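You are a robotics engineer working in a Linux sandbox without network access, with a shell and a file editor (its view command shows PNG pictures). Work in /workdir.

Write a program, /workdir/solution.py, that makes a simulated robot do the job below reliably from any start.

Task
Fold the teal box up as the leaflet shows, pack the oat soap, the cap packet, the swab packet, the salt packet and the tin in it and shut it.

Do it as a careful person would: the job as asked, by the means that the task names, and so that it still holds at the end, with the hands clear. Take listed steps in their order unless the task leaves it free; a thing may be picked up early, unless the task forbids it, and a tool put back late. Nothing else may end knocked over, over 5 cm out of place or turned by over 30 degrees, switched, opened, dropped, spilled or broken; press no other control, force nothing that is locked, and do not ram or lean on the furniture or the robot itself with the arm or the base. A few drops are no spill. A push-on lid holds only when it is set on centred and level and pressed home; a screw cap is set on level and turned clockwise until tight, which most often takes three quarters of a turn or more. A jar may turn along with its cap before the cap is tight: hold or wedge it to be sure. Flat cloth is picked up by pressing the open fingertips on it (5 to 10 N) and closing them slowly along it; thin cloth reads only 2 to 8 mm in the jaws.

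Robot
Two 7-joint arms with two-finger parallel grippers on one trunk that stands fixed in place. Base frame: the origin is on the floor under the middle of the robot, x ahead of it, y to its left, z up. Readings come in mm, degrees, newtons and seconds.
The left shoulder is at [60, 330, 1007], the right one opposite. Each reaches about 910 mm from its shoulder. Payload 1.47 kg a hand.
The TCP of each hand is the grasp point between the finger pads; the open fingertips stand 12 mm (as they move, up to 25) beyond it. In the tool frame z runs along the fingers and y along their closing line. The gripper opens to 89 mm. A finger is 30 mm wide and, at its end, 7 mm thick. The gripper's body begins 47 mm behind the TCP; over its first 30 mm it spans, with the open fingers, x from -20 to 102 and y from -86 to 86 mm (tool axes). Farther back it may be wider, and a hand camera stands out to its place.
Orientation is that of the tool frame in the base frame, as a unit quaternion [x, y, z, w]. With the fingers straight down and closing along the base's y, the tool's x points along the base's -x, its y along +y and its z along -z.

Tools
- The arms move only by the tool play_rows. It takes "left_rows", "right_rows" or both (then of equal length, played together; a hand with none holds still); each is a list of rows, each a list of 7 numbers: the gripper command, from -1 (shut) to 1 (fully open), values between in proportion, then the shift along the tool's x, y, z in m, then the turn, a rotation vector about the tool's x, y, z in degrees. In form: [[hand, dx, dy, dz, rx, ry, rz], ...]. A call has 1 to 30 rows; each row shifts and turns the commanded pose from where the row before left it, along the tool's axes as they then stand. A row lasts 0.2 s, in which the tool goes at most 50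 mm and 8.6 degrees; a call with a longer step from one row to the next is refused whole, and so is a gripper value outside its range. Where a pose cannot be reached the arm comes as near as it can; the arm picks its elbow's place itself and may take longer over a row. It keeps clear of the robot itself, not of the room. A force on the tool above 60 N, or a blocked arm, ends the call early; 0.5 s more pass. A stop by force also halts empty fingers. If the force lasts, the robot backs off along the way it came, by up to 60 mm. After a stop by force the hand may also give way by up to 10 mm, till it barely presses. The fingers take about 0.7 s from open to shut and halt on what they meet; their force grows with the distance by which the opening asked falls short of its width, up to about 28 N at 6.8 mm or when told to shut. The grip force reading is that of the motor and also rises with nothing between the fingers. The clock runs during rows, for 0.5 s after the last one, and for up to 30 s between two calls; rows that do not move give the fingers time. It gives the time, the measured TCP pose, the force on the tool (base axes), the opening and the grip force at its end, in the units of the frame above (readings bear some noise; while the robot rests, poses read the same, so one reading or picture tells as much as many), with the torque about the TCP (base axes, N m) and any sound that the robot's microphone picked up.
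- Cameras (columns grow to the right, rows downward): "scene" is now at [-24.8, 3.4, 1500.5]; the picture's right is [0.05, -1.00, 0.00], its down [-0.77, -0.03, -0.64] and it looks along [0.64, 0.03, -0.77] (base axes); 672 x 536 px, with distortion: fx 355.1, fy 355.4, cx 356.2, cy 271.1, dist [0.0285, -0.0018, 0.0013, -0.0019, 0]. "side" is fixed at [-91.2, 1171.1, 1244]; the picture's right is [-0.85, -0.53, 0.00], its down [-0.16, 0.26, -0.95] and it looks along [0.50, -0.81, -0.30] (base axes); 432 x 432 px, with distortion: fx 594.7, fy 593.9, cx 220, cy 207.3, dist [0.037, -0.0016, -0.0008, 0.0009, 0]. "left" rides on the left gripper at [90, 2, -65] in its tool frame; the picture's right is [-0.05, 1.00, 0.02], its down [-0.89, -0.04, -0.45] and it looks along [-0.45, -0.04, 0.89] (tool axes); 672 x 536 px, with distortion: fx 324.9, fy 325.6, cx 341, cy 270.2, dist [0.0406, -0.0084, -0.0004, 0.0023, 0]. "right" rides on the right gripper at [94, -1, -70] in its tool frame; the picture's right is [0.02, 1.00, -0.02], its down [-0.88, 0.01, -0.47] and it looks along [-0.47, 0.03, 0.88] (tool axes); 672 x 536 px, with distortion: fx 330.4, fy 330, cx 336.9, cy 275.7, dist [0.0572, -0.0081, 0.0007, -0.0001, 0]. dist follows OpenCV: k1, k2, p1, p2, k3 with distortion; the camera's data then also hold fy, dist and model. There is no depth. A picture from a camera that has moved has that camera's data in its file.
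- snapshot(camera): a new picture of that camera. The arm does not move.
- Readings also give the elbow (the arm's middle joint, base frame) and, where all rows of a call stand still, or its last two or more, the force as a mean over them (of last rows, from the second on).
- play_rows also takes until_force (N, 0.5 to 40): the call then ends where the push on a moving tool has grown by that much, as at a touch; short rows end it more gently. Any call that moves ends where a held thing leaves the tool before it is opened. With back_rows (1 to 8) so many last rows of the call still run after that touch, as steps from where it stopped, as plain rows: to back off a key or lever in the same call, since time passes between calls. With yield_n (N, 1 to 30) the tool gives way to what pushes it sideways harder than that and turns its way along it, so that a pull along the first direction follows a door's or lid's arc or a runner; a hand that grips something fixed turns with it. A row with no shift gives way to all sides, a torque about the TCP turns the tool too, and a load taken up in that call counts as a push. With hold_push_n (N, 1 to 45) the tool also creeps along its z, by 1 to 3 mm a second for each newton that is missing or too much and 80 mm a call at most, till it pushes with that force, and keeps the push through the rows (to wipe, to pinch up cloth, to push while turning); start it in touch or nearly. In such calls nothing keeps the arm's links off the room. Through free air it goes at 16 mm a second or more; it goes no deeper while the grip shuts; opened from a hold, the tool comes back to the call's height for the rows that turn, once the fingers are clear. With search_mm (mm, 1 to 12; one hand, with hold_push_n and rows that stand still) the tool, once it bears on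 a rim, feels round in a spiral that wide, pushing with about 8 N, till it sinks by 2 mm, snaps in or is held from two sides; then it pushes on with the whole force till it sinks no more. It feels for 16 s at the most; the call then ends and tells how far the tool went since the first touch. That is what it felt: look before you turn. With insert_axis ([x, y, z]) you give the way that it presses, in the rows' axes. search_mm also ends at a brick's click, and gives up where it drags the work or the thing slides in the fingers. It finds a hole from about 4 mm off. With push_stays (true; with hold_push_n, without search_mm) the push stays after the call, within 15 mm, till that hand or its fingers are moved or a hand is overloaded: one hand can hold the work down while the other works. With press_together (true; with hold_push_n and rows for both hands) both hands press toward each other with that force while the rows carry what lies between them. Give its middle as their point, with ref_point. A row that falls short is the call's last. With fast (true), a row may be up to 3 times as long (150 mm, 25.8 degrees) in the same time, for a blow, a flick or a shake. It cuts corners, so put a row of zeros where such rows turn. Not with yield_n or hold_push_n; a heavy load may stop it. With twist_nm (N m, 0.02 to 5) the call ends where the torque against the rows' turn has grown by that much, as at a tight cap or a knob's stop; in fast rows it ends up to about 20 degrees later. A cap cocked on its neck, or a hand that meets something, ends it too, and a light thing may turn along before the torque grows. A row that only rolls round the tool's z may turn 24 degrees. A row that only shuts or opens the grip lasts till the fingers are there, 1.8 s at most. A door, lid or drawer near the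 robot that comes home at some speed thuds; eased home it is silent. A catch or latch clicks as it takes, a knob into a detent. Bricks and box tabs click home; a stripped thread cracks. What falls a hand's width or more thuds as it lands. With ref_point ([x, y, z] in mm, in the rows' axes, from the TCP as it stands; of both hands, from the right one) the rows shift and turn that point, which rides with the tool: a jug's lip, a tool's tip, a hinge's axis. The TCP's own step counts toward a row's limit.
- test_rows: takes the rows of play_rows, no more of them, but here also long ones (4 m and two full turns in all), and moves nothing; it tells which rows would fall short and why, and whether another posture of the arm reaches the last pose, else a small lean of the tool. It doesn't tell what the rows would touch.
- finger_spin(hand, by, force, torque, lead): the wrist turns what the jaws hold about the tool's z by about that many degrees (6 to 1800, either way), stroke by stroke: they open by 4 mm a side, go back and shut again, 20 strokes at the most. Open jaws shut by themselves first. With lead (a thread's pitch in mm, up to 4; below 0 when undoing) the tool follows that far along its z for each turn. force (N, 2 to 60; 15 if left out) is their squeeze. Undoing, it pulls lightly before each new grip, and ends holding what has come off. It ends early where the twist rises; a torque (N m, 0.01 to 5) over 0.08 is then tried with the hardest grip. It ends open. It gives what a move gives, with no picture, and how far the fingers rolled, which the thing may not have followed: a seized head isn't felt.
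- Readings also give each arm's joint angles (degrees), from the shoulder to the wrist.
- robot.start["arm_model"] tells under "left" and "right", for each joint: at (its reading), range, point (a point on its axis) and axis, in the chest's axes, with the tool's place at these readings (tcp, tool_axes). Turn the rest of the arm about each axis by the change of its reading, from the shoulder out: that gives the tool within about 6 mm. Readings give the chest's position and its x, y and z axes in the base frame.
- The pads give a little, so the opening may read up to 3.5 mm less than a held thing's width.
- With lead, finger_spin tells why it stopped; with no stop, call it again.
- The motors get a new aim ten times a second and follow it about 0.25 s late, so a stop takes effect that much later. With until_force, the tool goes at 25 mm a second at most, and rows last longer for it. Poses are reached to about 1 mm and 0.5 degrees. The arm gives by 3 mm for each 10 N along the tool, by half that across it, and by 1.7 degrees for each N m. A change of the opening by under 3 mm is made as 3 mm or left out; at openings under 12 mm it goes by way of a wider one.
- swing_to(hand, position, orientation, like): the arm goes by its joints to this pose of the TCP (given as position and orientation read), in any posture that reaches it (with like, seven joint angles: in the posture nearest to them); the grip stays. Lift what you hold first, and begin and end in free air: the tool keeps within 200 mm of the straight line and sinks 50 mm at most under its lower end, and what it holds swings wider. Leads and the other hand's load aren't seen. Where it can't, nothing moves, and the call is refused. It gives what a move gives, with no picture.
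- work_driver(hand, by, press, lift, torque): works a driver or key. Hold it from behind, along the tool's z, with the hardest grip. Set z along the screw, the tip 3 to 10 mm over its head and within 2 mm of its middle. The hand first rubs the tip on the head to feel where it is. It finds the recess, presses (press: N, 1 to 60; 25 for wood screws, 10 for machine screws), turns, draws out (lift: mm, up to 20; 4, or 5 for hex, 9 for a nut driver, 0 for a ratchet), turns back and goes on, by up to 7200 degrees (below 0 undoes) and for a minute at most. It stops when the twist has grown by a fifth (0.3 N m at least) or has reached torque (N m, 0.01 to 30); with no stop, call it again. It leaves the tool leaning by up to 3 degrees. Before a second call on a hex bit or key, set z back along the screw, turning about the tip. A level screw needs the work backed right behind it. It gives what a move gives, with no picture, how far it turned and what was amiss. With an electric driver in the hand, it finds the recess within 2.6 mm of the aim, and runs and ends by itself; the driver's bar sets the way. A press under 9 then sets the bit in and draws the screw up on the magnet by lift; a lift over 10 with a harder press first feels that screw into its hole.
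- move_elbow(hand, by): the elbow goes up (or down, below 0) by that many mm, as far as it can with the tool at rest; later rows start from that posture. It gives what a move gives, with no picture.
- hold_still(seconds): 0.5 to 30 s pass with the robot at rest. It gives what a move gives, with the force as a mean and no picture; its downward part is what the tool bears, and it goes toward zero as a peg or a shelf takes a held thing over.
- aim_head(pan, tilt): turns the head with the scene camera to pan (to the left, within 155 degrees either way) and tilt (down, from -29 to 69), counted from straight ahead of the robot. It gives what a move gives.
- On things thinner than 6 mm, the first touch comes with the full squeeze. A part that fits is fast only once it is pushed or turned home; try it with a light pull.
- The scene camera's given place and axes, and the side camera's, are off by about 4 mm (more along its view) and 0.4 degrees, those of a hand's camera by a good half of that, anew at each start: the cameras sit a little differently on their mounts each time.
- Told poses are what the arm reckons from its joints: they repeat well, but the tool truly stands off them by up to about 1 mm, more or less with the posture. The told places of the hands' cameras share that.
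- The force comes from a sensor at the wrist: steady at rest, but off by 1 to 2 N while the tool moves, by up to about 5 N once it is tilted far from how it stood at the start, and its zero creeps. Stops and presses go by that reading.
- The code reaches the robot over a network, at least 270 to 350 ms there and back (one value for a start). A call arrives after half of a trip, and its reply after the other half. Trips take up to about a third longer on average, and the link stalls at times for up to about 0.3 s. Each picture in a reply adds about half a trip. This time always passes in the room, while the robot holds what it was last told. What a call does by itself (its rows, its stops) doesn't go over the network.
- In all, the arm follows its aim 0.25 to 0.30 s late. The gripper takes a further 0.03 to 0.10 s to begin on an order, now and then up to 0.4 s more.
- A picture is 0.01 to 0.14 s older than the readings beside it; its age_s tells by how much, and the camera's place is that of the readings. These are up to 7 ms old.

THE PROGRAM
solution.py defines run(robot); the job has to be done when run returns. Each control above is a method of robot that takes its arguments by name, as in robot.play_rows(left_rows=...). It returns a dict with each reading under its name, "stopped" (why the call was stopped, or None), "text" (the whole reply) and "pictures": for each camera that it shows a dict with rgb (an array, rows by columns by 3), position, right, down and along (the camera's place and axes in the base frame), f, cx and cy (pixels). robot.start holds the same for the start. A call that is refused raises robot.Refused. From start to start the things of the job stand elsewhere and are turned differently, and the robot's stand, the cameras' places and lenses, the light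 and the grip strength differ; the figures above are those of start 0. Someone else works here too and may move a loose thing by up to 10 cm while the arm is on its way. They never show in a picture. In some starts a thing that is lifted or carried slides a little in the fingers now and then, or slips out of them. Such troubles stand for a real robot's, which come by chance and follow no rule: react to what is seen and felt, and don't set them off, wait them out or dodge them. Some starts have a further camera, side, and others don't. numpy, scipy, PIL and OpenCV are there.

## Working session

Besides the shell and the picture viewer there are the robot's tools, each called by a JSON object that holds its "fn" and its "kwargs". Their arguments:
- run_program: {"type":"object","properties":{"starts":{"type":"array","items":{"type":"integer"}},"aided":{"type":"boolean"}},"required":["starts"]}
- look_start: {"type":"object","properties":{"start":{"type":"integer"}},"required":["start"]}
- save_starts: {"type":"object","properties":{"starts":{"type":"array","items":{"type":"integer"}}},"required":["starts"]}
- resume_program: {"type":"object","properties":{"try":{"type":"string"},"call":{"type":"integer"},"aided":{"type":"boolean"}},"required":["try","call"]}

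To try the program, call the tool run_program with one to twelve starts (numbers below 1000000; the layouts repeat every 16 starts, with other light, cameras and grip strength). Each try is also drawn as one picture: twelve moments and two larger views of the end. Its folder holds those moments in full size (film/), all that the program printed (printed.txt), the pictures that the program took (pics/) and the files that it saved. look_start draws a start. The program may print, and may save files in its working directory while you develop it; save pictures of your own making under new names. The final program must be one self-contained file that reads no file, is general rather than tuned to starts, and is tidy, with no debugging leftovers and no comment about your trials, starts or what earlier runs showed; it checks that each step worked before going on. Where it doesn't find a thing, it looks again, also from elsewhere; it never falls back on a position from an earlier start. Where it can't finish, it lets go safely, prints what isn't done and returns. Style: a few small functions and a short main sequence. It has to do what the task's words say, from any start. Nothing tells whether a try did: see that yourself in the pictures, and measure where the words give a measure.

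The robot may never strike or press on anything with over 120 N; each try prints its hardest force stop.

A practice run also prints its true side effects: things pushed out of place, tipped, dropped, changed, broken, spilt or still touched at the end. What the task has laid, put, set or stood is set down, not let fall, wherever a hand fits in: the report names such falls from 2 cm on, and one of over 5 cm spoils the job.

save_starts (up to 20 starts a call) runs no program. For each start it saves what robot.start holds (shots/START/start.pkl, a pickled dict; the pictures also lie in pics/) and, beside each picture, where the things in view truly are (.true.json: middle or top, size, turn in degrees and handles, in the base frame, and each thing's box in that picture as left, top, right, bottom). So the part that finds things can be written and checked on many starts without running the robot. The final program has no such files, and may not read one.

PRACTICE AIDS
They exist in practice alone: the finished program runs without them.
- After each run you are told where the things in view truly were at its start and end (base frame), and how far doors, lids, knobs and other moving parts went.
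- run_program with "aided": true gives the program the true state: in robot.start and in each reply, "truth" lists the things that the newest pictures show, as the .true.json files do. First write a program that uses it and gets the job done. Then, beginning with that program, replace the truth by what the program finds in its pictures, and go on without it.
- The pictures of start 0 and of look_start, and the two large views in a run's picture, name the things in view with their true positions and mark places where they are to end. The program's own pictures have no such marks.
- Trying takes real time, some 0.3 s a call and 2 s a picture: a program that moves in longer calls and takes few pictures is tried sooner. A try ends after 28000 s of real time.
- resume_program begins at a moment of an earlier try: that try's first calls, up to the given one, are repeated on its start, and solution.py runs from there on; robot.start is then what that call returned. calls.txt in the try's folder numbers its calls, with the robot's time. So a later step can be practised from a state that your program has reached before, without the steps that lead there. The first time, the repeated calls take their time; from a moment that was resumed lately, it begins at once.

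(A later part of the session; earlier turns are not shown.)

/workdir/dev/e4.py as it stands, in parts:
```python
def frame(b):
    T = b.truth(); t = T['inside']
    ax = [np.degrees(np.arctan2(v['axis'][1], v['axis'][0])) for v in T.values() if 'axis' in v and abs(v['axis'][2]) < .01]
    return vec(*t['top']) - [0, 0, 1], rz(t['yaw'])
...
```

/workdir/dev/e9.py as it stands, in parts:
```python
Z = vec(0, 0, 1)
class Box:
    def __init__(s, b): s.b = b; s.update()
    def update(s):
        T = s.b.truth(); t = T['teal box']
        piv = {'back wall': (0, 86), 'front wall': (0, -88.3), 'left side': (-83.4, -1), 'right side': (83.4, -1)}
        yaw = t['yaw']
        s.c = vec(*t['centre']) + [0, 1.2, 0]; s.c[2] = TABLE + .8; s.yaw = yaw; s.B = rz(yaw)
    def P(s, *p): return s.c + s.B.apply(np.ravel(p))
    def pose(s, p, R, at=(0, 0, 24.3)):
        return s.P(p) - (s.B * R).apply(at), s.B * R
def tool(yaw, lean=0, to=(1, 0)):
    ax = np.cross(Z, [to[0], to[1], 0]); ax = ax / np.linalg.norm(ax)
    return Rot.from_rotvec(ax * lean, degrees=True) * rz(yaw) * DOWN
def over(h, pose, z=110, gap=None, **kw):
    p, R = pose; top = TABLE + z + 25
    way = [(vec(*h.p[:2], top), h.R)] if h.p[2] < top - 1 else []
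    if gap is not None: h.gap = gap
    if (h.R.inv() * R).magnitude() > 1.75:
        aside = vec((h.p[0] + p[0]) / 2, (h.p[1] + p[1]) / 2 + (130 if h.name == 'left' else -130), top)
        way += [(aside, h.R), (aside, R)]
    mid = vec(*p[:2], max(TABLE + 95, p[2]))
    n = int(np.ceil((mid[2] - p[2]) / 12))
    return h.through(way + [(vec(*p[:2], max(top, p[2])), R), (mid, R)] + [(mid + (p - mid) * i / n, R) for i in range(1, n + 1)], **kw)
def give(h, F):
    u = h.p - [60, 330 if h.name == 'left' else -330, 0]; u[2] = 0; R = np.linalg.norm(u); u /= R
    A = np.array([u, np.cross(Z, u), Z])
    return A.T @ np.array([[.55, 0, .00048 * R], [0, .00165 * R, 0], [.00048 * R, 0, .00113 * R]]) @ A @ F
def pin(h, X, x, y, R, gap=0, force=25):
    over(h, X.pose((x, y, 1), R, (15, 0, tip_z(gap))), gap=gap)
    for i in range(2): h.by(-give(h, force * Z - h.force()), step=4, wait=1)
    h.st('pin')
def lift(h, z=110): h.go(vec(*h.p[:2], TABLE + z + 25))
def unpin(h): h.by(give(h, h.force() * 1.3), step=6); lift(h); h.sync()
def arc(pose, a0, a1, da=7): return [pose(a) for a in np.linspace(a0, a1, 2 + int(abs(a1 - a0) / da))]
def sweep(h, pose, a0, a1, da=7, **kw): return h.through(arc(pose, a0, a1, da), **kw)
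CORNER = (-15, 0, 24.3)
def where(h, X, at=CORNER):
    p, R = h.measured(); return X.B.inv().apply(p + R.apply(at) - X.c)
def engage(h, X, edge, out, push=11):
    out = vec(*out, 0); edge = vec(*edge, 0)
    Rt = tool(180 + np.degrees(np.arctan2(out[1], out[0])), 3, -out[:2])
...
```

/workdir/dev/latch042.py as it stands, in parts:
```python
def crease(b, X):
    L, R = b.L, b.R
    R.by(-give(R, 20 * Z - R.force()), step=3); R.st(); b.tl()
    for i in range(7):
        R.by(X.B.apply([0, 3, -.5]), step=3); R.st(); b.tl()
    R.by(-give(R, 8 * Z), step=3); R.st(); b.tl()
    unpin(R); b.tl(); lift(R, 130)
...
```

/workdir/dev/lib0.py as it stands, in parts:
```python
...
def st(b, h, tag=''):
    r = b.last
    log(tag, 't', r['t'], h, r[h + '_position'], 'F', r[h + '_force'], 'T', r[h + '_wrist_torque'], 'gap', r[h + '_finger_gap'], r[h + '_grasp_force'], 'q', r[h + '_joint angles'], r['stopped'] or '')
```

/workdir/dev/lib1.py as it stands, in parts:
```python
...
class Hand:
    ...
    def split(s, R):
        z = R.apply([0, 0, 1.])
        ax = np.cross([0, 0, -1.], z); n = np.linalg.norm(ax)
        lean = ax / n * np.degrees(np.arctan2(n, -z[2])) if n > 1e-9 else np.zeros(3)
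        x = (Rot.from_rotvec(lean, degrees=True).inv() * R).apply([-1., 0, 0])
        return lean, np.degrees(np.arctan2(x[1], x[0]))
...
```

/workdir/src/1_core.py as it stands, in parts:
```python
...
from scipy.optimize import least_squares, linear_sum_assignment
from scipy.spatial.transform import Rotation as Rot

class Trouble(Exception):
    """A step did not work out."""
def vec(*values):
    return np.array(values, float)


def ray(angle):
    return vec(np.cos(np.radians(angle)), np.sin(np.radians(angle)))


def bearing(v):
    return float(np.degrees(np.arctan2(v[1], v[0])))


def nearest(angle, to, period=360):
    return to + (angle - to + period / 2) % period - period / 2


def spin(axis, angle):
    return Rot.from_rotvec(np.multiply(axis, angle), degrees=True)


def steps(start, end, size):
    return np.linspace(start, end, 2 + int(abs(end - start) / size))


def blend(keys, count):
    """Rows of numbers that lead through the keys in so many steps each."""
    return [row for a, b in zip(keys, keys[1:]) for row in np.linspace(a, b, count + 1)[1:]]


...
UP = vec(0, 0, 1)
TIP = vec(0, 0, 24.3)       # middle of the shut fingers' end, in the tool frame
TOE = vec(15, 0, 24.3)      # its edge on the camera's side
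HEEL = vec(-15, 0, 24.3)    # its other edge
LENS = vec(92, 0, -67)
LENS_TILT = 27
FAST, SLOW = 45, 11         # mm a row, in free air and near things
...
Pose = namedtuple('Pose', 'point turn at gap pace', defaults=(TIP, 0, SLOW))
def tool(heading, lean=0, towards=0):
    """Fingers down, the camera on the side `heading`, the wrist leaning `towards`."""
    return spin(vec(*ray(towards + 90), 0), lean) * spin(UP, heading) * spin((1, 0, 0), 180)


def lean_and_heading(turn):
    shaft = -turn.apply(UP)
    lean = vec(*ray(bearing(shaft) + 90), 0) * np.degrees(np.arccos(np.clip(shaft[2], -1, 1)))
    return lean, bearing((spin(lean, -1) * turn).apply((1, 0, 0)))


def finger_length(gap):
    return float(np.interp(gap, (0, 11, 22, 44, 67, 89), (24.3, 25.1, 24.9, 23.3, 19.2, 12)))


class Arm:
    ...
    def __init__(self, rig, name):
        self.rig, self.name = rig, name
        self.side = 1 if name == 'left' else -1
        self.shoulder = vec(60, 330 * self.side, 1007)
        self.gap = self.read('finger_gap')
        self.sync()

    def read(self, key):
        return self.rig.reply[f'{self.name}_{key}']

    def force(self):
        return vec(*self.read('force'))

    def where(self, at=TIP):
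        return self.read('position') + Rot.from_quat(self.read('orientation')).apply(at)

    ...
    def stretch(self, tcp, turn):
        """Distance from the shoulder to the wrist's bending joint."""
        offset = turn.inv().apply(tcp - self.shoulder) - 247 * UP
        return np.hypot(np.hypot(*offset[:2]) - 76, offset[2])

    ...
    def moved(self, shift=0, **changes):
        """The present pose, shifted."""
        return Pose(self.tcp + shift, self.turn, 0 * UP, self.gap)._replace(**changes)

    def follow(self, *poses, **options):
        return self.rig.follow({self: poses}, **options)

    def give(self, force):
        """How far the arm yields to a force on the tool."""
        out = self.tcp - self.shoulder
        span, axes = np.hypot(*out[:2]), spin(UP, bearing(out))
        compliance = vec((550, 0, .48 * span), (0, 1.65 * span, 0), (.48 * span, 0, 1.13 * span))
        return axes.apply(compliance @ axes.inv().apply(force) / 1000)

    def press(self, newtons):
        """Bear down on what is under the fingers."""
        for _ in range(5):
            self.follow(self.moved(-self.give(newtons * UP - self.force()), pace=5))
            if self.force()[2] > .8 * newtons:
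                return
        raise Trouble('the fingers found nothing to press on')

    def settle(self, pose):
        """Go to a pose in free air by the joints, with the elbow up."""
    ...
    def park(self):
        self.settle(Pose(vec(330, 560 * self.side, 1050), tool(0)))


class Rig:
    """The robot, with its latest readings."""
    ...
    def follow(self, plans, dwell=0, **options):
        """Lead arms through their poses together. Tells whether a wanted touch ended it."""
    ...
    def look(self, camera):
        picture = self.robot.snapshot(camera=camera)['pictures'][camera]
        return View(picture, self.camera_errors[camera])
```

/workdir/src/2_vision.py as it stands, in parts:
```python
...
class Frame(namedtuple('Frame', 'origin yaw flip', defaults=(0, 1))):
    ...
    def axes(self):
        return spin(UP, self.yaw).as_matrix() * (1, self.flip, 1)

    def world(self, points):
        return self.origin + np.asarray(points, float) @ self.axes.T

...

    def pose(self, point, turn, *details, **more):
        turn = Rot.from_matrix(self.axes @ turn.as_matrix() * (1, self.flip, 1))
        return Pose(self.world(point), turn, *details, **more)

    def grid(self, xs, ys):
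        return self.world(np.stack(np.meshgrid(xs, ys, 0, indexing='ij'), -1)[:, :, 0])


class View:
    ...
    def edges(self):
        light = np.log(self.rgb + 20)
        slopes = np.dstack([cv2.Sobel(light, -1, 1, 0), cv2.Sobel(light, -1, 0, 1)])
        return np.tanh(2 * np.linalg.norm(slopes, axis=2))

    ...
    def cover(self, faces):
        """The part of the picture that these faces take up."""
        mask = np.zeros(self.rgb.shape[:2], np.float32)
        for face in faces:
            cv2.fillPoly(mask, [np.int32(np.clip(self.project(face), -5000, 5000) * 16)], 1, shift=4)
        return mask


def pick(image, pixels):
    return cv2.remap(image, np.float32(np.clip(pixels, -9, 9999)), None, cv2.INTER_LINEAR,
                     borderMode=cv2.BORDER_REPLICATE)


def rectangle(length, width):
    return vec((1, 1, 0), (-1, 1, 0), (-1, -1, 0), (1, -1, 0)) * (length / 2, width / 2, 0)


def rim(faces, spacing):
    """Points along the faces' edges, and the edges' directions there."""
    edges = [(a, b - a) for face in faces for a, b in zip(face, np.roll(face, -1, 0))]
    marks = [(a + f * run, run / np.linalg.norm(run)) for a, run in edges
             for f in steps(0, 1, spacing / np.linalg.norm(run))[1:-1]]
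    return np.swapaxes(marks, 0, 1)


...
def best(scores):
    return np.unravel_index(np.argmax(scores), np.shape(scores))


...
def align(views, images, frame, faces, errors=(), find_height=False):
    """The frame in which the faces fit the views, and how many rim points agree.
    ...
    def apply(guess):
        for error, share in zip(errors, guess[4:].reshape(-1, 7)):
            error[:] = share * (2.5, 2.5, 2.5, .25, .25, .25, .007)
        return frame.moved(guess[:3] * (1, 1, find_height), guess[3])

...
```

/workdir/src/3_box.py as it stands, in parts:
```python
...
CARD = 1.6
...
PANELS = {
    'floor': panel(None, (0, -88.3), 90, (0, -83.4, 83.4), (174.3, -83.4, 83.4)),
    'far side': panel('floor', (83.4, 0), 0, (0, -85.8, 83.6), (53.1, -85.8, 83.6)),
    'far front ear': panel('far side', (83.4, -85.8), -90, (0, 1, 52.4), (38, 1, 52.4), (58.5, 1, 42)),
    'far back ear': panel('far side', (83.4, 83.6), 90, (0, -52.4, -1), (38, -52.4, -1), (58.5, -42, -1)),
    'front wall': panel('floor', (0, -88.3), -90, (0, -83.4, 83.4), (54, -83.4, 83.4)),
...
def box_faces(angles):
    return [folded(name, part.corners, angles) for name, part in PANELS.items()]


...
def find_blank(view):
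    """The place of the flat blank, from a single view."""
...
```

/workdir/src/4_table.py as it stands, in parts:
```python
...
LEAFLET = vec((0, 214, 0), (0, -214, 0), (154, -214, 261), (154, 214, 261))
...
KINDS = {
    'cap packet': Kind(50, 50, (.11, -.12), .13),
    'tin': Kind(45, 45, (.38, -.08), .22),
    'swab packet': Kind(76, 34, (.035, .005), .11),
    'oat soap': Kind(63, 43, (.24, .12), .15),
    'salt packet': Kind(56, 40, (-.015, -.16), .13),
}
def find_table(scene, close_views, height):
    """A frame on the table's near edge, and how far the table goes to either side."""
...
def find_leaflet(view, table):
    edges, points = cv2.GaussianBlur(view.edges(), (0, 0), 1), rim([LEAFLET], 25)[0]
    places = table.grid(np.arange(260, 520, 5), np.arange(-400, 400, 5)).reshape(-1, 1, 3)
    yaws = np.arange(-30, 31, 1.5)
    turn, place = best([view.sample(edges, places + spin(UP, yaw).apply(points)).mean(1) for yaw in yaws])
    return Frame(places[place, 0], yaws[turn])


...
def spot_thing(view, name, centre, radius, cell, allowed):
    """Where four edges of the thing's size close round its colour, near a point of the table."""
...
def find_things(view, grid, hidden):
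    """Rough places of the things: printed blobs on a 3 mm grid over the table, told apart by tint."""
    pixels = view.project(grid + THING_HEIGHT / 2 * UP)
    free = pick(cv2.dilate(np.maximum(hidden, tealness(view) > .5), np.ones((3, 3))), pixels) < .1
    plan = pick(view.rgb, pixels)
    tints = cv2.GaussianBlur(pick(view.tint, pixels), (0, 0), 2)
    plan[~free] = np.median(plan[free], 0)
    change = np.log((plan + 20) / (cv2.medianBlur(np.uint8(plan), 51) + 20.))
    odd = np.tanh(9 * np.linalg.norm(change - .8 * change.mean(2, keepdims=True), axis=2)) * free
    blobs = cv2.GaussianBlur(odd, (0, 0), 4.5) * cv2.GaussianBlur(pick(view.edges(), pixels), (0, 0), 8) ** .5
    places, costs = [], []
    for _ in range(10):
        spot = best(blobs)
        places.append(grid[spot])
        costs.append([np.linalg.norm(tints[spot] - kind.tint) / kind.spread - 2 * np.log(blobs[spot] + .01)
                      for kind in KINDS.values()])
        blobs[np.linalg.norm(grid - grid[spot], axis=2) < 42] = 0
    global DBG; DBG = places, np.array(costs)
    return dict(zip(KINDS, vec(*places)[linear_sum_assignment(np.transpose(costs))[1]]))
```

```bash
cd /workdir && python3 - <<'E'
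s=open('/workdir/src/4_table.py').read()
s=s.replace('''    blobs = cv2.GaussianBlur(odd, (0, 0), 4.5) * cv2.GaussianBlur(pick(view.edges(), pixels), (0, 0), 8) ** .5
''','''    printed = cv2.GaussianBlur(pick(view.edges(), pixels) * free, (0, 0), 5)
''').replace('''        spot = best(blobs)
''','''        blobs = cv2.GaussianBlur(odd, (0, 0), 5, borderType=cv2.BORDER_CONSTANT) * printed ** .7
        spot = best(blobs)
''').replace("        blobs[np.linalg.norm(grid - grid[spot], axis=2) < 42] = 0","        odd[np.linalg.norm(grid - grid[spot], axis=2) < 42] = 0")
open('/workdir/src/4_table.py','w').write(s)
E
python3 tmp/t5.py | head -26
```

```text
  0  |   16 0.84/4.45 |    4 0.70/4.12 |    7 0.97/3.96 |   10 0.47/3.10 |    9 0.47/4.78
  1  |    4 1.08/2.89 |    4 0.37/3.90 |    4 0.99/3.44 |   25 1.05/3.67 |   12 0.56/2.89
  2  |    8 0.75/2.55 |    6 0.83/3.15 |   16 0.95/1.76 |   15 1.04/3.01 |    4 0.49/2.79
  3  |   16 0.66/3.41 |    1 0.46/3.65 |    5 0.66/2.77 |    7 1.25/3.41 |    9 0.45/3.91
  4  |    6 0.84/3.62 |    6 0.43/3.12 |    6 1.23/3.52 |   14 0.43/2.43 |    7 0.56/4.39
  5  |    7 0.79/3.97 |    2 0.33/3.61 |    3 0.77/3.87 |    7 0.56/2.96 |    8 0.57/4.70
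  6  |   17 0.89/3.36 |    2 0.64/4.29 |    5 0.79/3.54 |    8 0.54/4.36 |    8 0.56/3.47
  7  |   22 1.26/2.92 |    5 0.35/3.56 |   17 1.16/3.30 |   10 0.59/3.54 |   11 0.57/3.09
  8  |   10 0.77/3.93 |    2 0.51/3.22 |    2 0.66/3.85 |   18 0.68/2.34 |    8 0.48/4.20
  9  |    5 0.80/4.19 |    2 0.45/3.45 |    8 1.12/3.18 |   12 0.71/2.41 |    5 0.62/4.45
 10  |    9 0.80/2.66 |    1 0.52/3.03 |   14 0.80/1.57 |   11 0.68/2.89 |   12 0.75/2.84
 11  |   14 1.09/2.88 |    6 0.49/3.60 |   18 1.16/2.53 |    4 0.56/3.72 |   11 0.72/3.22
 12  |    7 1.21/3.72 |    6 0.90/4.50 |    8 1.53/3.41 |   10 0.51/4.06 |   13 0.83/3.79
 13  |   12 0.92/5.08 |    1 1.87/5.32 |    2 1.27/4.37 |    4 0.77/5.06 |   10 0.62/5.44
 14  |    7 1.07/3.07 |   10 0.50/3.26 |   10 0.96/2.57 |   13 0.71/3.05 |    8 0.85/3.56
 15  |   15 0.77/3.08 |    3 0.51/3.78 |   12 0.96/2.25 |   14 0.79/3.12 |   14 0.75/2.95
100  |    1 0.93/3.96 |                |    9 1.20/3.32 |                |    2 0.87/4.46
101  |                |                |   13 0.95/5.30 |                |               
102  |                |    6 0.88/4.53 |                |   15 1.78/3.91 |               
103  |                |   15 1.51/3.48 |                |                |               
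104  |   19 0.73/3.98 |   14 1.10/3.46 |                |                |               
105  |   11 1.13/3.70 |                |                |   70 1.34/3.49 |    7 0.55/4.45
106  |    6 0.98/4.12 |                |                |    7 0.29/3.95 |    2 0.71/3.96
107  |                |    6 0.43/4.15 |   40 1.22/3.05 |   18 0.91/3.94 |               
108  |  450 1.24/1.31 |   12 0.48/2.21 |                |                |               
109  |   16 0.84/3.44 |    8 1.99/3.48 |   33 2.80/2.80 |   10 0.54/3.07 |               
```

```bash
cd /workdir && python3 - <<'E'
s=open('/workdir/src/2_vision.py').read()
s=s.replace('''    def pose(self, point, turn, *details, **more):
        turn = Rot.from_matrix(self.axes @ turn.as_matrix() * (1, self.flip, 1))
        return Pose(self.world(point), turn, *details, **more)
''','''    def pose(self, point, turn, at=TIP, gap=0, pace=SLOW):
        mirror = (1, self.flip, 1)
        return Pose(self.world(point), Rot.from_matrix(self.axes @ turn.as_matrix() * mirror), at * mirror, gap, pace)
''')
open('/workdir/src/2_vision.py','w').write(s)
s=open('/workdir/src/4_table.py').read().replace("    global DBG; DBG = places, np.array(costs)\n","")
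open('/workdir/src/4_table.py','w').write(s)
s=open('/workdir/src/3_box.py').read()
s+='''

class Box:
    """The box on the table: its frame, the angles of its creases and the hands' roles."""

    def __init__(self, rig, frame):
        self.rig, self.frame, self.angles = rig, frame, {}
        self.rear, self.front = rig.arms[::frame.flip]

    def pose(self, *details, **more):
        return self.frame.pose(*details, **more)

    def locate(self):
        self.views = [self.rig.look(camera) for camera in ('scene', 'left', 'right')]
        self.frame, agreeing = align(self.views, [*map(tealness, self.views)], self.frame, box_faces(self.angles))
        return agreeing

    def measure(self, name):
        raise NotImplementedError

    def lift(self, arm, height=110):
        rise = height - self.frame.local(arm.tcp + arm.turn.apply(TIP))[2]
        if rise > 20:
            eased = arm.give(1.2 * arm.force()) * (np.linalg.norm(arm.force()) > 5)
            arm.follow(arm.moved(eased, pace=6), arm.moved(eased + 10 * UP), arm.moved(eased + rise * UP, pace=FAST))

    def stand_by(self, arm, heading=None):
        """Take a hand back to its own end of the blank."""
        end = 1 if arm is self.rear else -1
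        self.lift(arm)
        arm.follow(arm.moved(self.frame.world((0, 75 + 330 * end, 230)) - arm.tcp, gap=0, pace=FAST))
        arm.settle(self.pose((0, 75 + 330 * end, 230), tool(90 * end if heading is None else heading)))

    def visit(self, arm, pose, height=110):
        """Come down to a pose from above."""
        self.lift(arm, height)
        above = [pose._replace(point=np.maximum(pose.point, self.frame.origin * UP + level * UP - (1e4, 1e4, 0)),
                               pace=FAST) for level in (height, height - 35)]
        arm.follow(*above, pose)

    def pin(self, arm, x, y, lean=28):
        """Hold the card down with shut fingers, leaning away from the other hand."""
        away = 90 if arm is self.rear else -90
        self.visit(arm, self.pose((x, y, 1), tool(away, lean, away), TOE))
        arm.press(25)
        self.locate()
'''
open('/workdir/src/3_box.py','w').write(s)
E
cat > src/5_fold.py <<'E'


# ---------------------------------------------------------------- folding

def slope(out, angle):
    """The direction of a panel that points `out` when flat, folded up by an angle."""
    return vec(*ray(out) * ray(angle)[0], ray(angle)[1])


def slide(box, goal):
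    """Drag the flat blank to a new frame under the fingertips of both hands."""
    def poses(frame, z):
        return {box.rear: frame.pose((0, 190, z), tool(90)), box.front: frame.pose((0, -50, z), tool(-90))}

    for arm, pose in poses(box.frame, 8).items():
        box.visit(arm, pose)
    box.rig.follow({arm: [pose._replace(pace=4)] for arm, pose in poses(box.frame, -3).items()})
    way = [poses(frame, -3) for frame in between(box.frame, goal)]
    box.rig.follow({arm: [stop[arm] for stop in way] for arm in box.rig.arms})
    box.rig.follow({arm: [poses(goal, 8)[arm], pose._replace(pace=FAST)] for arm, pose in poses(goal, 200).items()})
    box.frame = goal
    box.locate()


def between(start, goal):
    return [start._replace(origin=start.origin + f * (goal.origin - start.origin),
                           yaw=start.yaw + f * (goal.yaw - start.yaw)) for f in np.linspace(0, 1, 15)]


def prise(box, arm, hinge, out, length, corner, angle=70):
    """Press the fingers' narrow side against a flat panel's edge and rub it up."""
    outward = box.frame.axes @ slope(out, 0)
    turn = tool(out if corner is HEEL else out + 180, 3, out + 180)
    box.visit(arm, box.pose(hinge + (length + 6) * slope(out, 0) - 2 * UP, turn, corner))
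    for _ in range(3):
        if arm.force()[2] < 2.5:
            arm.follow(arm.moved(-arm.give(4 * UP) - .5 * UP, pace=3))
    down = 5 if arm.force()[2] >= 2.5 else 0    # no table lies under an overhanging edge
    for _ in range(7):
        arm.follow(arm.moved(-arm.give(11 * outward + down * UP - arm.force()), pace=3))
        if arm.force() @ outward - arm.force()[2] > 8.5 - down:
            break
    else:
        raise Trouble('the fingers did not catch the edge of the card')
    start = arm.tcp + arm.give(arm.force()) - length * outward

    def rub(a):
        push = box.frame.axes @ (np.interp(a, (20, 70), (12, 7)) * slope(out, a) - slope(out, a + 90))
        return arm.moved(start + box.frame.axes @ slope(out, a) * length - arm.give(push) - arm.tcp)

    arm.follow(*map(rub, (0, 3, *steps(7, angle, 7))), dwell=.6)
    arm.follow(*[box.pose(hinge + (length + 12) * slope(out, a), turn, corner) for a in steps(angle, 8, 25)])


def push_over(box, arm, hinge, out, length, corner, angle, dwell):
    """Fold a half raised panel on from outside, far enough to make up for its springing back."""
    turn = tool(out if corner is HEEL else out + 180, 3, out + 180)

    def pose(a):
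        reach = length * slope(out, a) - 14 * UP if a <= 90 else (length - 14) * slope(out, a) + 1.5 * UP
        return box.pose(hinge + reach, turn, corner)

    box.visit(arm, box.pose(hinge + (length + 12) * slope(out, 8), turn, corner), 0)
    arm.follow(*map(pose, steps(22, angle, 8)), dwell=dwell)
    arm.follow(*map(pose, steps(angle, .43 * angle, 12)))
    box.lift(arm)


def fold_up(box, arm, name, prise_at, push_at, corner, angle, dwell=4.5):
    part = PANELS[name]
    prise(box, arm, part.hinge + (0, prise_at, 0), part.out, part.length, corner)
    push_over(box, arm, part.hinge + (0, push_at, 0), part.out, part.length, corner, angle, dwell)
    box.measure(name)


def fold_sides(box):
    for name, x in ('far side', -55), ('near side', 55):
        box.stand_by(box.front, PANELS[name].out + 180)
        box.pin(box.rear, x, 55)
        fold_up(box, box.front, name, 22, -20, TOE, 158)


def fold_ear(box, arm, name, angle=158):
    """Sweep an ear inward, low and near its tip so that its side wall stays up."""
    part = PANELS[name]
    side, end = np.sign(part.hinge[:2])

    def pose(a, clear=0):
        along, inward = ray(a)
        reach = (side * (.6 - 43 * inward + 8 * np.clip(4 * along, -1, 1) + clear), end * (43 * along + 15), 9)
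        return box.pose(part.hinge + reach, tool(part.out))

    box.visit(arm, pose(0, 35))
    arm.follow(*map(pose, steps(0, angle, 12)), dwell=2.4)
    arm.follow(*map(pose, steps(angle, 55, 15)))
    box.lift(arm)
    box.measure(name)


def fold_ears(box):
    for worker, helper, end, y in (box.front, box.rear, 'front', 45), (box.rear, box.front, 'back', -45):
        box.stand_by(worker)
        box.pin(helper, 0, y, 22)
        for side in 'near', 'far':
            fold_ear(box, worker, f'{side} {end} ear')
    for name, side in ('far side', 1), ('near side', -1):
        away, upright = (box.pose((side * x, 40, 30), tool(90, 15, 90)) for x in (125, 92))
        box.visit(box.rear, away)
        box.rear.follow(upright, dwell=.4)
        box.rear.follow(away)
        box.lift(box.rear)
        box.measure(name)


def raise_front(box):
    """Stand the front wall up with the inner wall laid over, and crease the top between them."""
    arm = box.front
    prise(box, arm, vec(0, -146, 0), -90, 51.5, HEEL, 66)
    way = (-210, 13, 24), (-172, 13, 24), (-161, 34, 28), (-138, 60, 28), (-108, 73, 28), (-81, 74, 25), \\
        (-74, 66, 15), (-72, 59, 4)
    arm.follow(*[box.pose((0, y, z), tool(-90, lean, -90), HEEL) for y, z, lean in [way[0], *blend(way, 5)]])
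    arm.press(22)
    arm.follow(arm.moved(box.frame.axes @ (0, 21, -3.5), pace=1.5), dwell=1)
    arm.follow(arm.moved(-arm.give(8 * UP), pace=3))
    box.lift(arm, 130)


def roll_front(box):
    """Close the open jaws over the double wall, which rolls the inner wall down."""
    def pose(wall, depth, lean, gap):
        point = PANELS['front wall'].hinge + (54 - depth) * slope(-90, wall) + slope(-90, wall - 90)
        return box.pose(point, tool(0, lean, -90), vec(0, max(gap, 6) / 2, finger_length(gap)), gap)

    way = (30, 0, 40, 80), (55, 12, 45, 80), (88, 12, 45, 80), (89, 14, 45, 55), (90, 34, 45, 52), \\
        (90, 38, 35, 40), (90, 38, 17, 28), (90, 42, 6, 16), (90, 44, 0, 16)
    box.visit(box.front, pose(*way[0]), 130)
    box.front.follow(*[pose(*row) for row in blend(way, 5)])
    box.front.follow(pose(90, 44, 0, 0), dwell=1)
    box.front.follow(pose(90, 42, 0, 30), dwell=.6)
    box.lift(box.front)


def fold_front(box):
    box.stand_by(box.front)
    box.pin(box.rear, 0, 55, 25)
    raise_front(box)
    box.measure('front wall')
    roll_front(box)
    box.visit(box.front, box.pose((0, -86, 56), tool(-90)))
    box.front.press(25)
    box.lift(box.front)
    box.measure('front wall')


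def fold_lid_rim(box):
    for name, x in ('far wing', -55), ('near wing', 55):
        box.stand_by(box.rear, PANELS[name].out + 180)
        box.pin(box.front, x, 236)
        fold_up(box, box.rear, name, 268, 279, TOE, 166)
    box.stand_by(box.rear)
    box.pin(box.front, 0, 228)
    fold_up(box, box.rear, 'flap', 0, 0, HEEL, 94, 1)


def hold_ridge(box, newtons):
    box.visit(box.front, box.pose((0, -91, 54), tool(-90, 30, -90)))
    box.front.press(newtons)
    box.locate()


def behind_lid(box, way):
    """Poses behind the lid, from (angle, distance, lean) about the back wall's crease."""
    return [box.pose(PANELS['back wall'].hinge + distance * slope(90, angle), tool(90, lean, 90), HEEL, pace=14)
            for angle, distance, lean in way]


UNDER_LID = (30, 255, 28), (8, 245, 28), (7, 205, 28), (25, 185, 40), (50, 170, 50), (75, 160, 40)


def fold_back(box):
    """Crease the back wall by swinging the lid on its near wing, then push it upright."""
    def grip(angle, gap=0, up=0):
        swing = spin((1, 0, 0), angle)
        return box.pose(PANELS['back wall'].hinge + swing.apply((-78.5, 129, 18 + up)),
                        swing * spin((0, 1, 0), 6) * tool(90, 24, 90), gap=gap)

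    arm = box.rear
    box.stand_by(arm)
    hold_ridge(box, 15)
    box.visit(arm, grip(0, 36))
    arm.follow(grip(0), dwell=1)
    arm.follow(*map(grip, steps(0, 70, 4)), dwell=2)
    arm.follow(*map(grip, steps(70, 27, 4)))
    arm.follow(grip(27, 36), dwell=1)
    arm.follow(grip(27, 36, 50), *behind_lid(box, [(48, 250, 10), *UNDER_LID, (97, 160, 20)]), dwell=3)
    arm.follow(*behind_lid(box, [(70, 170, 40), (45, 190, 45), (35, 245, 35)]))
    box.measure('back wall')


def on_lid(angle, along, inside, wall=90):
    """A point by the lid, which has swung by an angle from lying flat."""
    return PANELS['back wall'].hinge + 54 * slope(90, wall) + along * slope(90, angle) + inside * slope(90, angle + 90)


def shut_lid(box):
    """Push the lid over, steer its flap in behind the front wall, and press it down."""
    def push(angle, along, lean):
        return box.pose(on_lid(angle, along, -1), tool(90, lean, 90), HEEL, pace=8)

    def steer(angle, flap, wall=90):
        return box.pose(on_lid(angle, *((166.7, 0) + 32 * ray(flap) + ray(flap - 90)), wall), tool(-90, 8, -90), HEEL)

    def back_stop(y, z):
        return box.pose((0, y, z), tool(90, 5, 90), HEEL, pace=20)

    rear, front = box.rear, box.front
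    box.stand_by(rear)
    hold_ridge(box, 10)
    rear.follow(*behind_lid(box, [(32, 300, 28), *UNDER_LID, (90, 160, 25)]),
                *[push(a, 97 + a / 10, 25) for a in steps(90, 149, 4)])
    front.follow(front.moved(front.give(1.3 * front.force()), pace=6), box.pose((0, -160, 75), tool(-90, 30, -90)),
                 box.pose((0, -160, 160), tool(-90, 8, -90), pace=25), *[steer(150, a) for a in steps(20, 76, 10)])
    rear.follow(box.pose((0, 30, 125), tool(90, 25, 90), HEEL, pace=20), back_stop(108, 100), back_stop(108, 44),
                back_stop(89, 44)._replace(pace=5))
    way = (150, 76, 90), (152, 90, 88), (156, 100, 88), (162, 100, 88), (167, 98, 88)
    front.follow(*[steer(*row) for row in blend(way, 5)])
    rear.follow(back_stop(98, 44), back_stop(98, 95), *[push(a, 100, 10) for a in steps(158, 167, 3)])
    front.follow(front.moved(box.frame.axes @ (0, -60, 10)))
    rear.follow(*[push(a, 102, np.interp(a, (167, 178), (10, 0))) for a in steps(167, 181, 2)], dwell=3)
    rear.follow(rear.moved(30 * UP, pace=4))
    box.lift(rear, 200)
    box.measure('lid')
E
cat > src/6_pack.py <<'E'


# ---------------------------------------------------------------- picking and placing

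Site = namedtuple('Site', 'table sides leaflet places')

# Where each thing goes in the box: x, y, and whether the jaws take it by its ends.
SLOTS = {'cap packet': (-35, 50, False), 'tin': (36, 50, False), 'swab packet': (0, -28, False),
         'oat soap': (-48, -26, True), 'salt packet': (47, -26, True)}


def hand_shape(gap):
    """Points on the edges of the hand and its camera, in the tool frame."""
    finger, knuckle = gap / 2, 52 + .38 * gap
    flank = vec((15, finger + 7, 24), (15, finger + 12, 14), (15, finger + 12, -13), (15, knuckle, -36),
                (22, knuckle, -65), (45, 40, -85), (40, 40, -260))
    flank = np.vstack([flank, flank[::-1] * (-1, 1, 1)])
    camera = vec((30, 23, -60), (110, 23, -58), (121, 23, -80), (40, 23, -110))
    return rim([shape * (1, side, 1) for shape in (flank, camera) for side in (1, -1)], 8)[0]


def look_down_at(arm, site, name):
    """The thing, and its neighbours, as the hand's camera sees them from above."""
    place = site.places[name]
    offset = (place - arm.shoulder)[:2]
    heading = bearing(offset) + arm.side * np.interp(np.linalg.norm(offset), (350, 550), (80, 0))
    arm.follow(Pose(place + 400 * UP, tool(heading, LENS_TILT, heading + 180), LENS, 89, FAST))
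    view = arm.rig.look(arm.name)
    near = {other: spot_thing(view, other, at, 170, 1, lambda grid: 1) for other, at in site.places.items()
            if np.linalg.norm(at - place) < 200}
    return near.pop(name), list(near.values())


def choose_grasp(arm, site, thing, obstacles, by_ends):
    """The poses above, at and after the best grasp: upright and as asked if room and reach allow."""
    options = []
    for quarter in range(0, 360, 15 if thing.name == 'tin' else 90):
        ends = quarter % 180 == 90 and thing.length > thing.width
        width = thing.length if ends else thing.width
        heading, gap = thing.frame.yaw + quarter, min(width + 24, 89)
        if abs(nearest(heading - bearing(thing.frame.origin - arm.shoulder) + 10 * arm.side, 0)) > 160:
            continue
        for pitch in range(-35, 31, 5):
            turn = tool(heading, pitch, heading)
            grasp = Pose(thing.frame.origin + (4 + (6, 15) @ abs(ray(pitch))) * UP, turn,
                         (finger_length(width) - 6) * UP, gap)
            tcp = grasp.point - turn.apply(grasp.at)
            if arm.stretch(tcp, turn) > 633:
                continue
            back = site.table.axes[:, 0] * min(0, 200 - site.table.local(tcp)[0])
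            shifts = [-rise * turn.apply(UP) for rise in range(0, 280, 40)] + [30 * UP + f * back for f in (.2, .5, 1)]
            room = obstacles.query(np.vstack([tcp + shift + turn.apply(hand_shape(gap)) for shift in shifts]))[0].min()
            cost = abs(pitch) + 20 * (ends != by_ends) + 6 * max(0, 15 - room) + 6 * max(0, width - 72) - min(room, 30) / 10
            options.append((cost, grasp, width, pitch == 0 and ends == by_ends, room))
    if not options:
        raise Trouble(f'the {thing.name} is out of reach')
    return min(options, key=lambda option: option[0])[1:]


def pick_up(box, site, name):
    arm = box.rig.left if site.places[name][1] > 0 else box.rig.right
    thing, others = look_down_at(arm, site, name)
    if thing.score < .55:
        raise Trouble(f'the {name} is not where it was')
    site.places[name] = thing.frame.origin
    faces = [site.leaflet.world(LEAFLET * (1, share, 1)) for share in np.linspace(.04, 1, 13)]
    faces += [site.leaflet.world([(0, y, 0), (154, y, 261), (193, y, 0)]) for y in (-170, 170)]
    faces += [other.frame.world(rectangle(other.length, other.width) + z * UP) for other in others for z in (8, 19)]
    grasp, width, upright, room = choose_grasp(arm, site, thing, KDTree(rim(faces, 5)[0]), SLOTS[name][2])
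    note('grasp', thing, width, upright, room, lean_and_heading(grasp.turn))
    shaft = -grasp.turn.apply(UP)
    arm.follow(*[grasp._replace(point=grasp.point + shaft * rise / shaft[2], pace=FAST) for rise in (280, 150, 45)])
    again = spot_thing(arm.rig.look(arm.name), name, thing.frame.origin, 70, 1, lambda grid: 1)
    note('again', again)
    if again.score < .5 or np.linalg.norm(again.frame.origin - thing.frame.origin) > 15:
        raise Trouble(f'the {name} has moved')
    if arm.follow(grasp, until_force=5):
        raise Trouble(f'the fingers met something above the {name}')
    arm.follow(arm.moved(gap=width - 5), dwell=.6)
    note('gripped', arm.read('finger_gap'), arm.read('grasp_force'))
    arm.follow(arm.moved(15 * UP))
    back = site.table.axes[:, 0] * min(0, 200 - site.table.local(arm.tcp)[0])
    return arm, grasp._replace(gap=arm.gap), upright, back


def put_down(arm, pose, height, back):
    """Carry what the hand holds at a height to a pose, lower it till it rests, and let go."""
    rise = (pose.point[2] + height - arm.where(pose.at)[2]) * UP
    arm.follow(arm.moved(15 * UP), arm.moved(15 * UP + back, pace=30), arm.moved(rise + back, pace=30),
               pose._replace(point=pose.point + height * UP, pace=30), pose._replace(point=pose.point + min(height, 65) * UP, pace=30))
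    arm.rig.look(arm.name)
    arm.follow(pose._replace(point=pose.point - 3 * UP), until_force=3)
    note('down', arm.where(pose.at) - pose.point, arm.force(), arm.read('finger_gap'))
    arm.follow(arm.moved(gap=arm.read('finger_gap') + 10), dwell=.6)
    arm.follow(arm.moved(60 * UP), arm.moved(200 * UP, pace=FAST))
    arm.rig.look(arm.name)


def outside(frame, points, x, ys):
    """How far points lie outside the strip up to x and between the ys of a frame."""
    local = frame.local(points)
    return np.hypot(np.maximum(abs(local[..., 0]) - x, 0), local[..., 1] - np.clip(local[..., 1], *ys))


def room_for_box(box, station, points):
    swept = [outside(frame, points, 150, (-215, 370)) for frame in between(box.frame, station)]
    return np.min([*swept, outside(station, points, 180, (-250, 400))], 0) > 60


def set_aside(box, site, station, name, held):
    arm, grasp, _, back = held
    spots = site.table.grid(np.arange(70, 260, 10), np.arange(site.sides[0] + 70, site.sides[1] - 70, 10)).reshape(-1, 3)
    reach = np.linalg.norm((spots - arm.shoulder)[:, :2], axis=1)
    apart = np.min([np.linalg.norm(spots - at, axis=1) for other, at in site.places.items() if other != name] + [reach], 0)
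    free = room_for_box(box, station, spots) & (300 < reach) & (reach < 690)
    spot = spots[np.argmin(np.linalg.norm(spots - site.places[name], axis=1) + 10 * np.maximum(0, 130 - apart) + 1e4 * ~free)]
    put_down(arm, grasp._replace(point=grasp.point + spot - site.places[name]), 30, back)
    site.places[name] = spot


def clear_way(box, site, station):
    for name in KINDS:
        if not room_for_box(box, station, site.places[name]):
            held = pick_up(box, site, name)
            set_aside(box, site, station, name, held)
            held[0].park()


def pack(box, site, name):
    held = pick_up(box, site, name)
    if not held[2]:
        set_aside(box, site, box.frame, name, held)
        held = pick_up(box, site, name)
    arm, grasp, _, back = held
    x, y, by_ends = SLOTS[name]
    over_lid = box.frame.local(site.places[name])[1] > 0
    put_down(arm, box.pose((x, y, 11), tool(0 if by_ends else -90), grasp.at, grasp.gap), 185 if over_lid else 70, back)
    del site.places[name]
    arm.park()
    box.locate()
E
cat > src/7_main.py <<'E'


# ---------------------------------------------------------------- the job

def survey(rig):
    """Find the blank, take the table's height by touch, and tune the cameras on the blank."""
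    for arm in rig.arms:
        arm.park()
    rig.reply = rig.robot.aim_head(pan=0, tilt=52)
    blank, views = find_blank(rig.look('scene')), []
    middle = np.minimum(blank.world((0, 75, 390)), (560, 1e4, 1e4))
    for arm in rig.arms:
        for heading in 90 * arm.side, -90 * arm.side:
            arm.follow(Pose(middle + (0, heading, 0), tool(heading), LENS, 89, FAST))
            views.append(rig.look(arm.name))
        if arm is rig.right:
            arm.follow(Pose(blank.origin + 45 * UP, tool(90), pace=FAST))
            if not arm.follow(arm.moved(-80 * UP, pace=3), until_force=3):
                raise Trouble('the fingers did not reach the table')
            note('touch', arm.where(), arm.force())
            blank.origin[2] = arm.where()[2] - CARD / 2
            arm.follow(arm.moved(10 * UP), arm.moved(200 * UP, pace=FAST))
        arm.park()
    scene = rig.look('scene')
    blank, agreeing = align([scene, *views], [*map(tealness, [scene, *views])], blank, box_faces({}),
                            rig.camera_errors.values())
    table, sides = find_table(scene, views, blank.origin[2] - CARD / 2)
    leaflet = find_leaflet(scene, table)
    hidden = scene.cover([leaflet.world(LEAFLET), leaflet.world(LEAFLET * (1.25, 1, 0))])
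    places = find_things(scene, table.grid(np.arange(6, 600, 3), np.arange(sides[0] + 20, sides[1] - 20, 3)), hidden)
    return Box(rig, blank), Site(table, sides, leaflet, places)


def work_place(box, site):
    """Along the table's edge, between the arms, with the near panels overhanging."""
    start = site.table.moved((108, 0, 0))
    return start.moved((0, -120 * box.frame.flip - start.origin[1], CARD / 2))._replace(flip=box.frame.flip)


def prepare(box, site):
    station = work_place(box, site)
    clear_way(box, site, station)
    for _ in range(3):
        if np.linalg.norm(box.frame.world((0, 250, 0)) - station.world((0, 250, 0))) > 8 or np.linalg.norm(box.frame.origin - station.origin) > 8:
            slide(box, station)
E
sed -i 's/^from scipy.spatial.transform/from scipy.spatial import KDTree\nfrom scipy.spatial.transform/' src/1_core.py
cat > dev/shim.py <<'E'

# ===== dev shim
import pickle, traceback, sys, os
np.set_printoptions(suppress=True, precision=1, linewidth=250, legacy='1.25')
LOG = open('log.txt', 'w'); DET = open('detail.txt', 'w'); T = {}; REC = []; G = {}
def note(*a):
    for f in (LOG, DET): print(f"[{G['spy'].n} t{G['spy'].t:.0f}]", *a, file=f, flush=True)
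def tname(name):
    far, near = ('right', 'left') if abs(T['teal box']['yaw']) < 90 else ('left', 'right')
    return 'teal box ' + name.replace('far', far).replace('near', near).replace('wing', 'lid wing').replace('flap', 'lid flap')
def tangles(): return {n: T[tname(n)]['now'] for n in PANELS if T and tname(n) in T}
AB = {'far side': 'fS', 'near side': 'nS', 'far front ear': 'fFE', 'near front ear': 'nFE', 'far back ear': 'fBE', 'near back ear': 'nBE', 'front wall': 'FW', 'wall top': 'WT', 'inner wall': 'IW', 'back wall': 'BW', 'lid': 'LID', 'far wing': 'fW', 'near wing': 'nW', 'flap': 'FL'}
def tstr(fresh=False): return ' '.join(f"{AB[n]}={a:.0f}" + ('' if T[tname(n)]['n'] >= G['spy'].n - 3 else '?') for n, a in tangles().items() if abs(a) > 1.5 and (not fresh or T[tname(n)]['n'] == G['spy'].n))
def terr(fr):
    if not T: return fr.origin, round(fr.yaw, 1)
    t = T['teal box']; return fr.local(vec(*t['centre']) + vec(*1.2 * ray(t['yaw'] + 90), 0)), round(nearest(t['yaw'] - fr.yaw, 0, 180), 1), t['tilt']
class Spy:
    def __init__(s, r): s.r, s.n, s.t, s.start, s.Refused = r, 0, 0, r.start, r.Refused; s.take(r.start)
    def take(s, rep):
        s.t = rep.get('t', s.t)
        for t in rep.get('truth', []): T[t['name']] = dict(t, n=s.n)
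    def __getattr__(s, k):
        def call(**kw):
            rep = getattr(s.r, k)(**kw); s.n += 1; s.take(rep)
            who = [f.name for f in traceback.extract_stack()[:-1] if f.name not in ('follow', 'run', '<module>', 'call', '<listcomp>', '<lambda>')][-2:]
            if k == 'snapshot':
                p = dict(rep['pictures'][kw['camera']]); p['rgb'] = cv2.imencode('.png', p['rgb'])[1]
                REC.append(dict(n=s.n, who=who, cam=kw['camera'], pic=p, truth=dict(T), reply={a: b for a, b in G['rig'].reply.items() if a not in ('pictures', 'truth', 'text')}))
                return rep
            extra = [l for l in rep['text'].split('\n') if not l.startswith(('t:', 'left_', 'right_', 'chest', 'head pan')) and 'joints allow' not in l and 'changed by as much' not in l]
            if extra and k == 'play_rows' and not ('until_force' in kw and rep['stopped']): note('  !!', who, ' '.join(extra)[:260])
            b = G.get('box'); o = ''
            for h in ('left', 'right'):
                if h + '_rows' in kw or kw.get('hand') == h:
                    p = rep[h + '_position'] + Rot.from_quat(rep[h + '_orientation']).apply(TIP); F = vec(*rep[h + '_force'])
                    if b: p, F = b.frame.local(p), F @ b.frame.axes
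                    o += f" {h[0].upper()} {p} F{F} g{rep[h + '_finger_gap']:.0f} q{[round(q) for q in rep[h + '_joint angles']]}"
            if o: print(s.n, f't{s.t:.0f}', '/'.join(who), ' '.join(o.split()), tstr(True), terr(b.frame) if b and T else '', file=DET, flush=True)
            return rep
        return call
_locate = Box.locate
def locate(s):
    old = s.frame; r = _locate(s); note('locate', r, 'moved', old.local(s.frame.origin)[:2], round(s.frame.yaw - old.yaw, 1), 'err', *terr(s.frame)); REC[-1]['box'] = tuple(old), dict(s.angles); return r
def measure(s, name):
    s.views = [s.rig.look(c) for c in ('scene', 'left', 'right')]
    s.angles.update(tangles()); note('measure', name, tstr(), 'err', *terr(s.frame)); REC[-1]['box'] = tuple(s.frame), dict(s.angles); REC[-1]['name'] = name
    return s.angles.get(name)
Box.locate, Box.measure = locate, measure
def run(robot):
    G['spy'] = robot = Spy(robot); G['rig'] = rig = Rig(robot)
    try:
        box, site = survey(rig); G['box'] = box
        note('survey', box.frame, terr(box.frame), site)
        def pack_all(box):
            for arm in rig.arms: box.stand_by(arm); arm.park()
            box.locate()
            for name in SLOTS: pack(box, site, name); note(name, box.frame.local(vec(*T[name]['centre'])), SLOTS[name], round(T[name]['yaw'] - box.frame.yaw), T[name]['tilt'])
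            box.stand_by(box.front)
        prepare(box, site)
        for f in (fold_sides, fold_ears, fold_front, fold_lid_rim, fold_back, pack_all, shut_lid):
            note('=====', f.__name__); f(box)
        for arm in rig.arms: box.stand_by(arm); arm.park()
        note('END', tstr())
    except Exception: note(traceback.format_exc()[-700:], tstr())
    pickle.dump((REC, rig.camera_errors), open('rec.pkl', 'wb'))
E
cat > build.sh <<'E'
#!/bin/bash
# build.sh [dev]
cd /workdir; cat src/*.py ${1:+dev/shim.py} > solution.py; python3 -m py_compile solution.py && wc -l solution.py
E
chmod +x build.sh; ./build.sh dev; df -h /workdir | tail -1; python3 -c "import numpy; print(numpy.__version__)"
```

```text
/dev/vda        252G  2.4G   79G   3% /
2.3.5
  File "solution.py", line 680
    way = (-210, 13, 24), (-172, 13, 24), (-161, 34, 28), (-138, 60, 28), (-108, 73, 28), (-81, 74, 25), \\
                                                                                                          ^
SyntaxError: unexpected character after line continuation character
```

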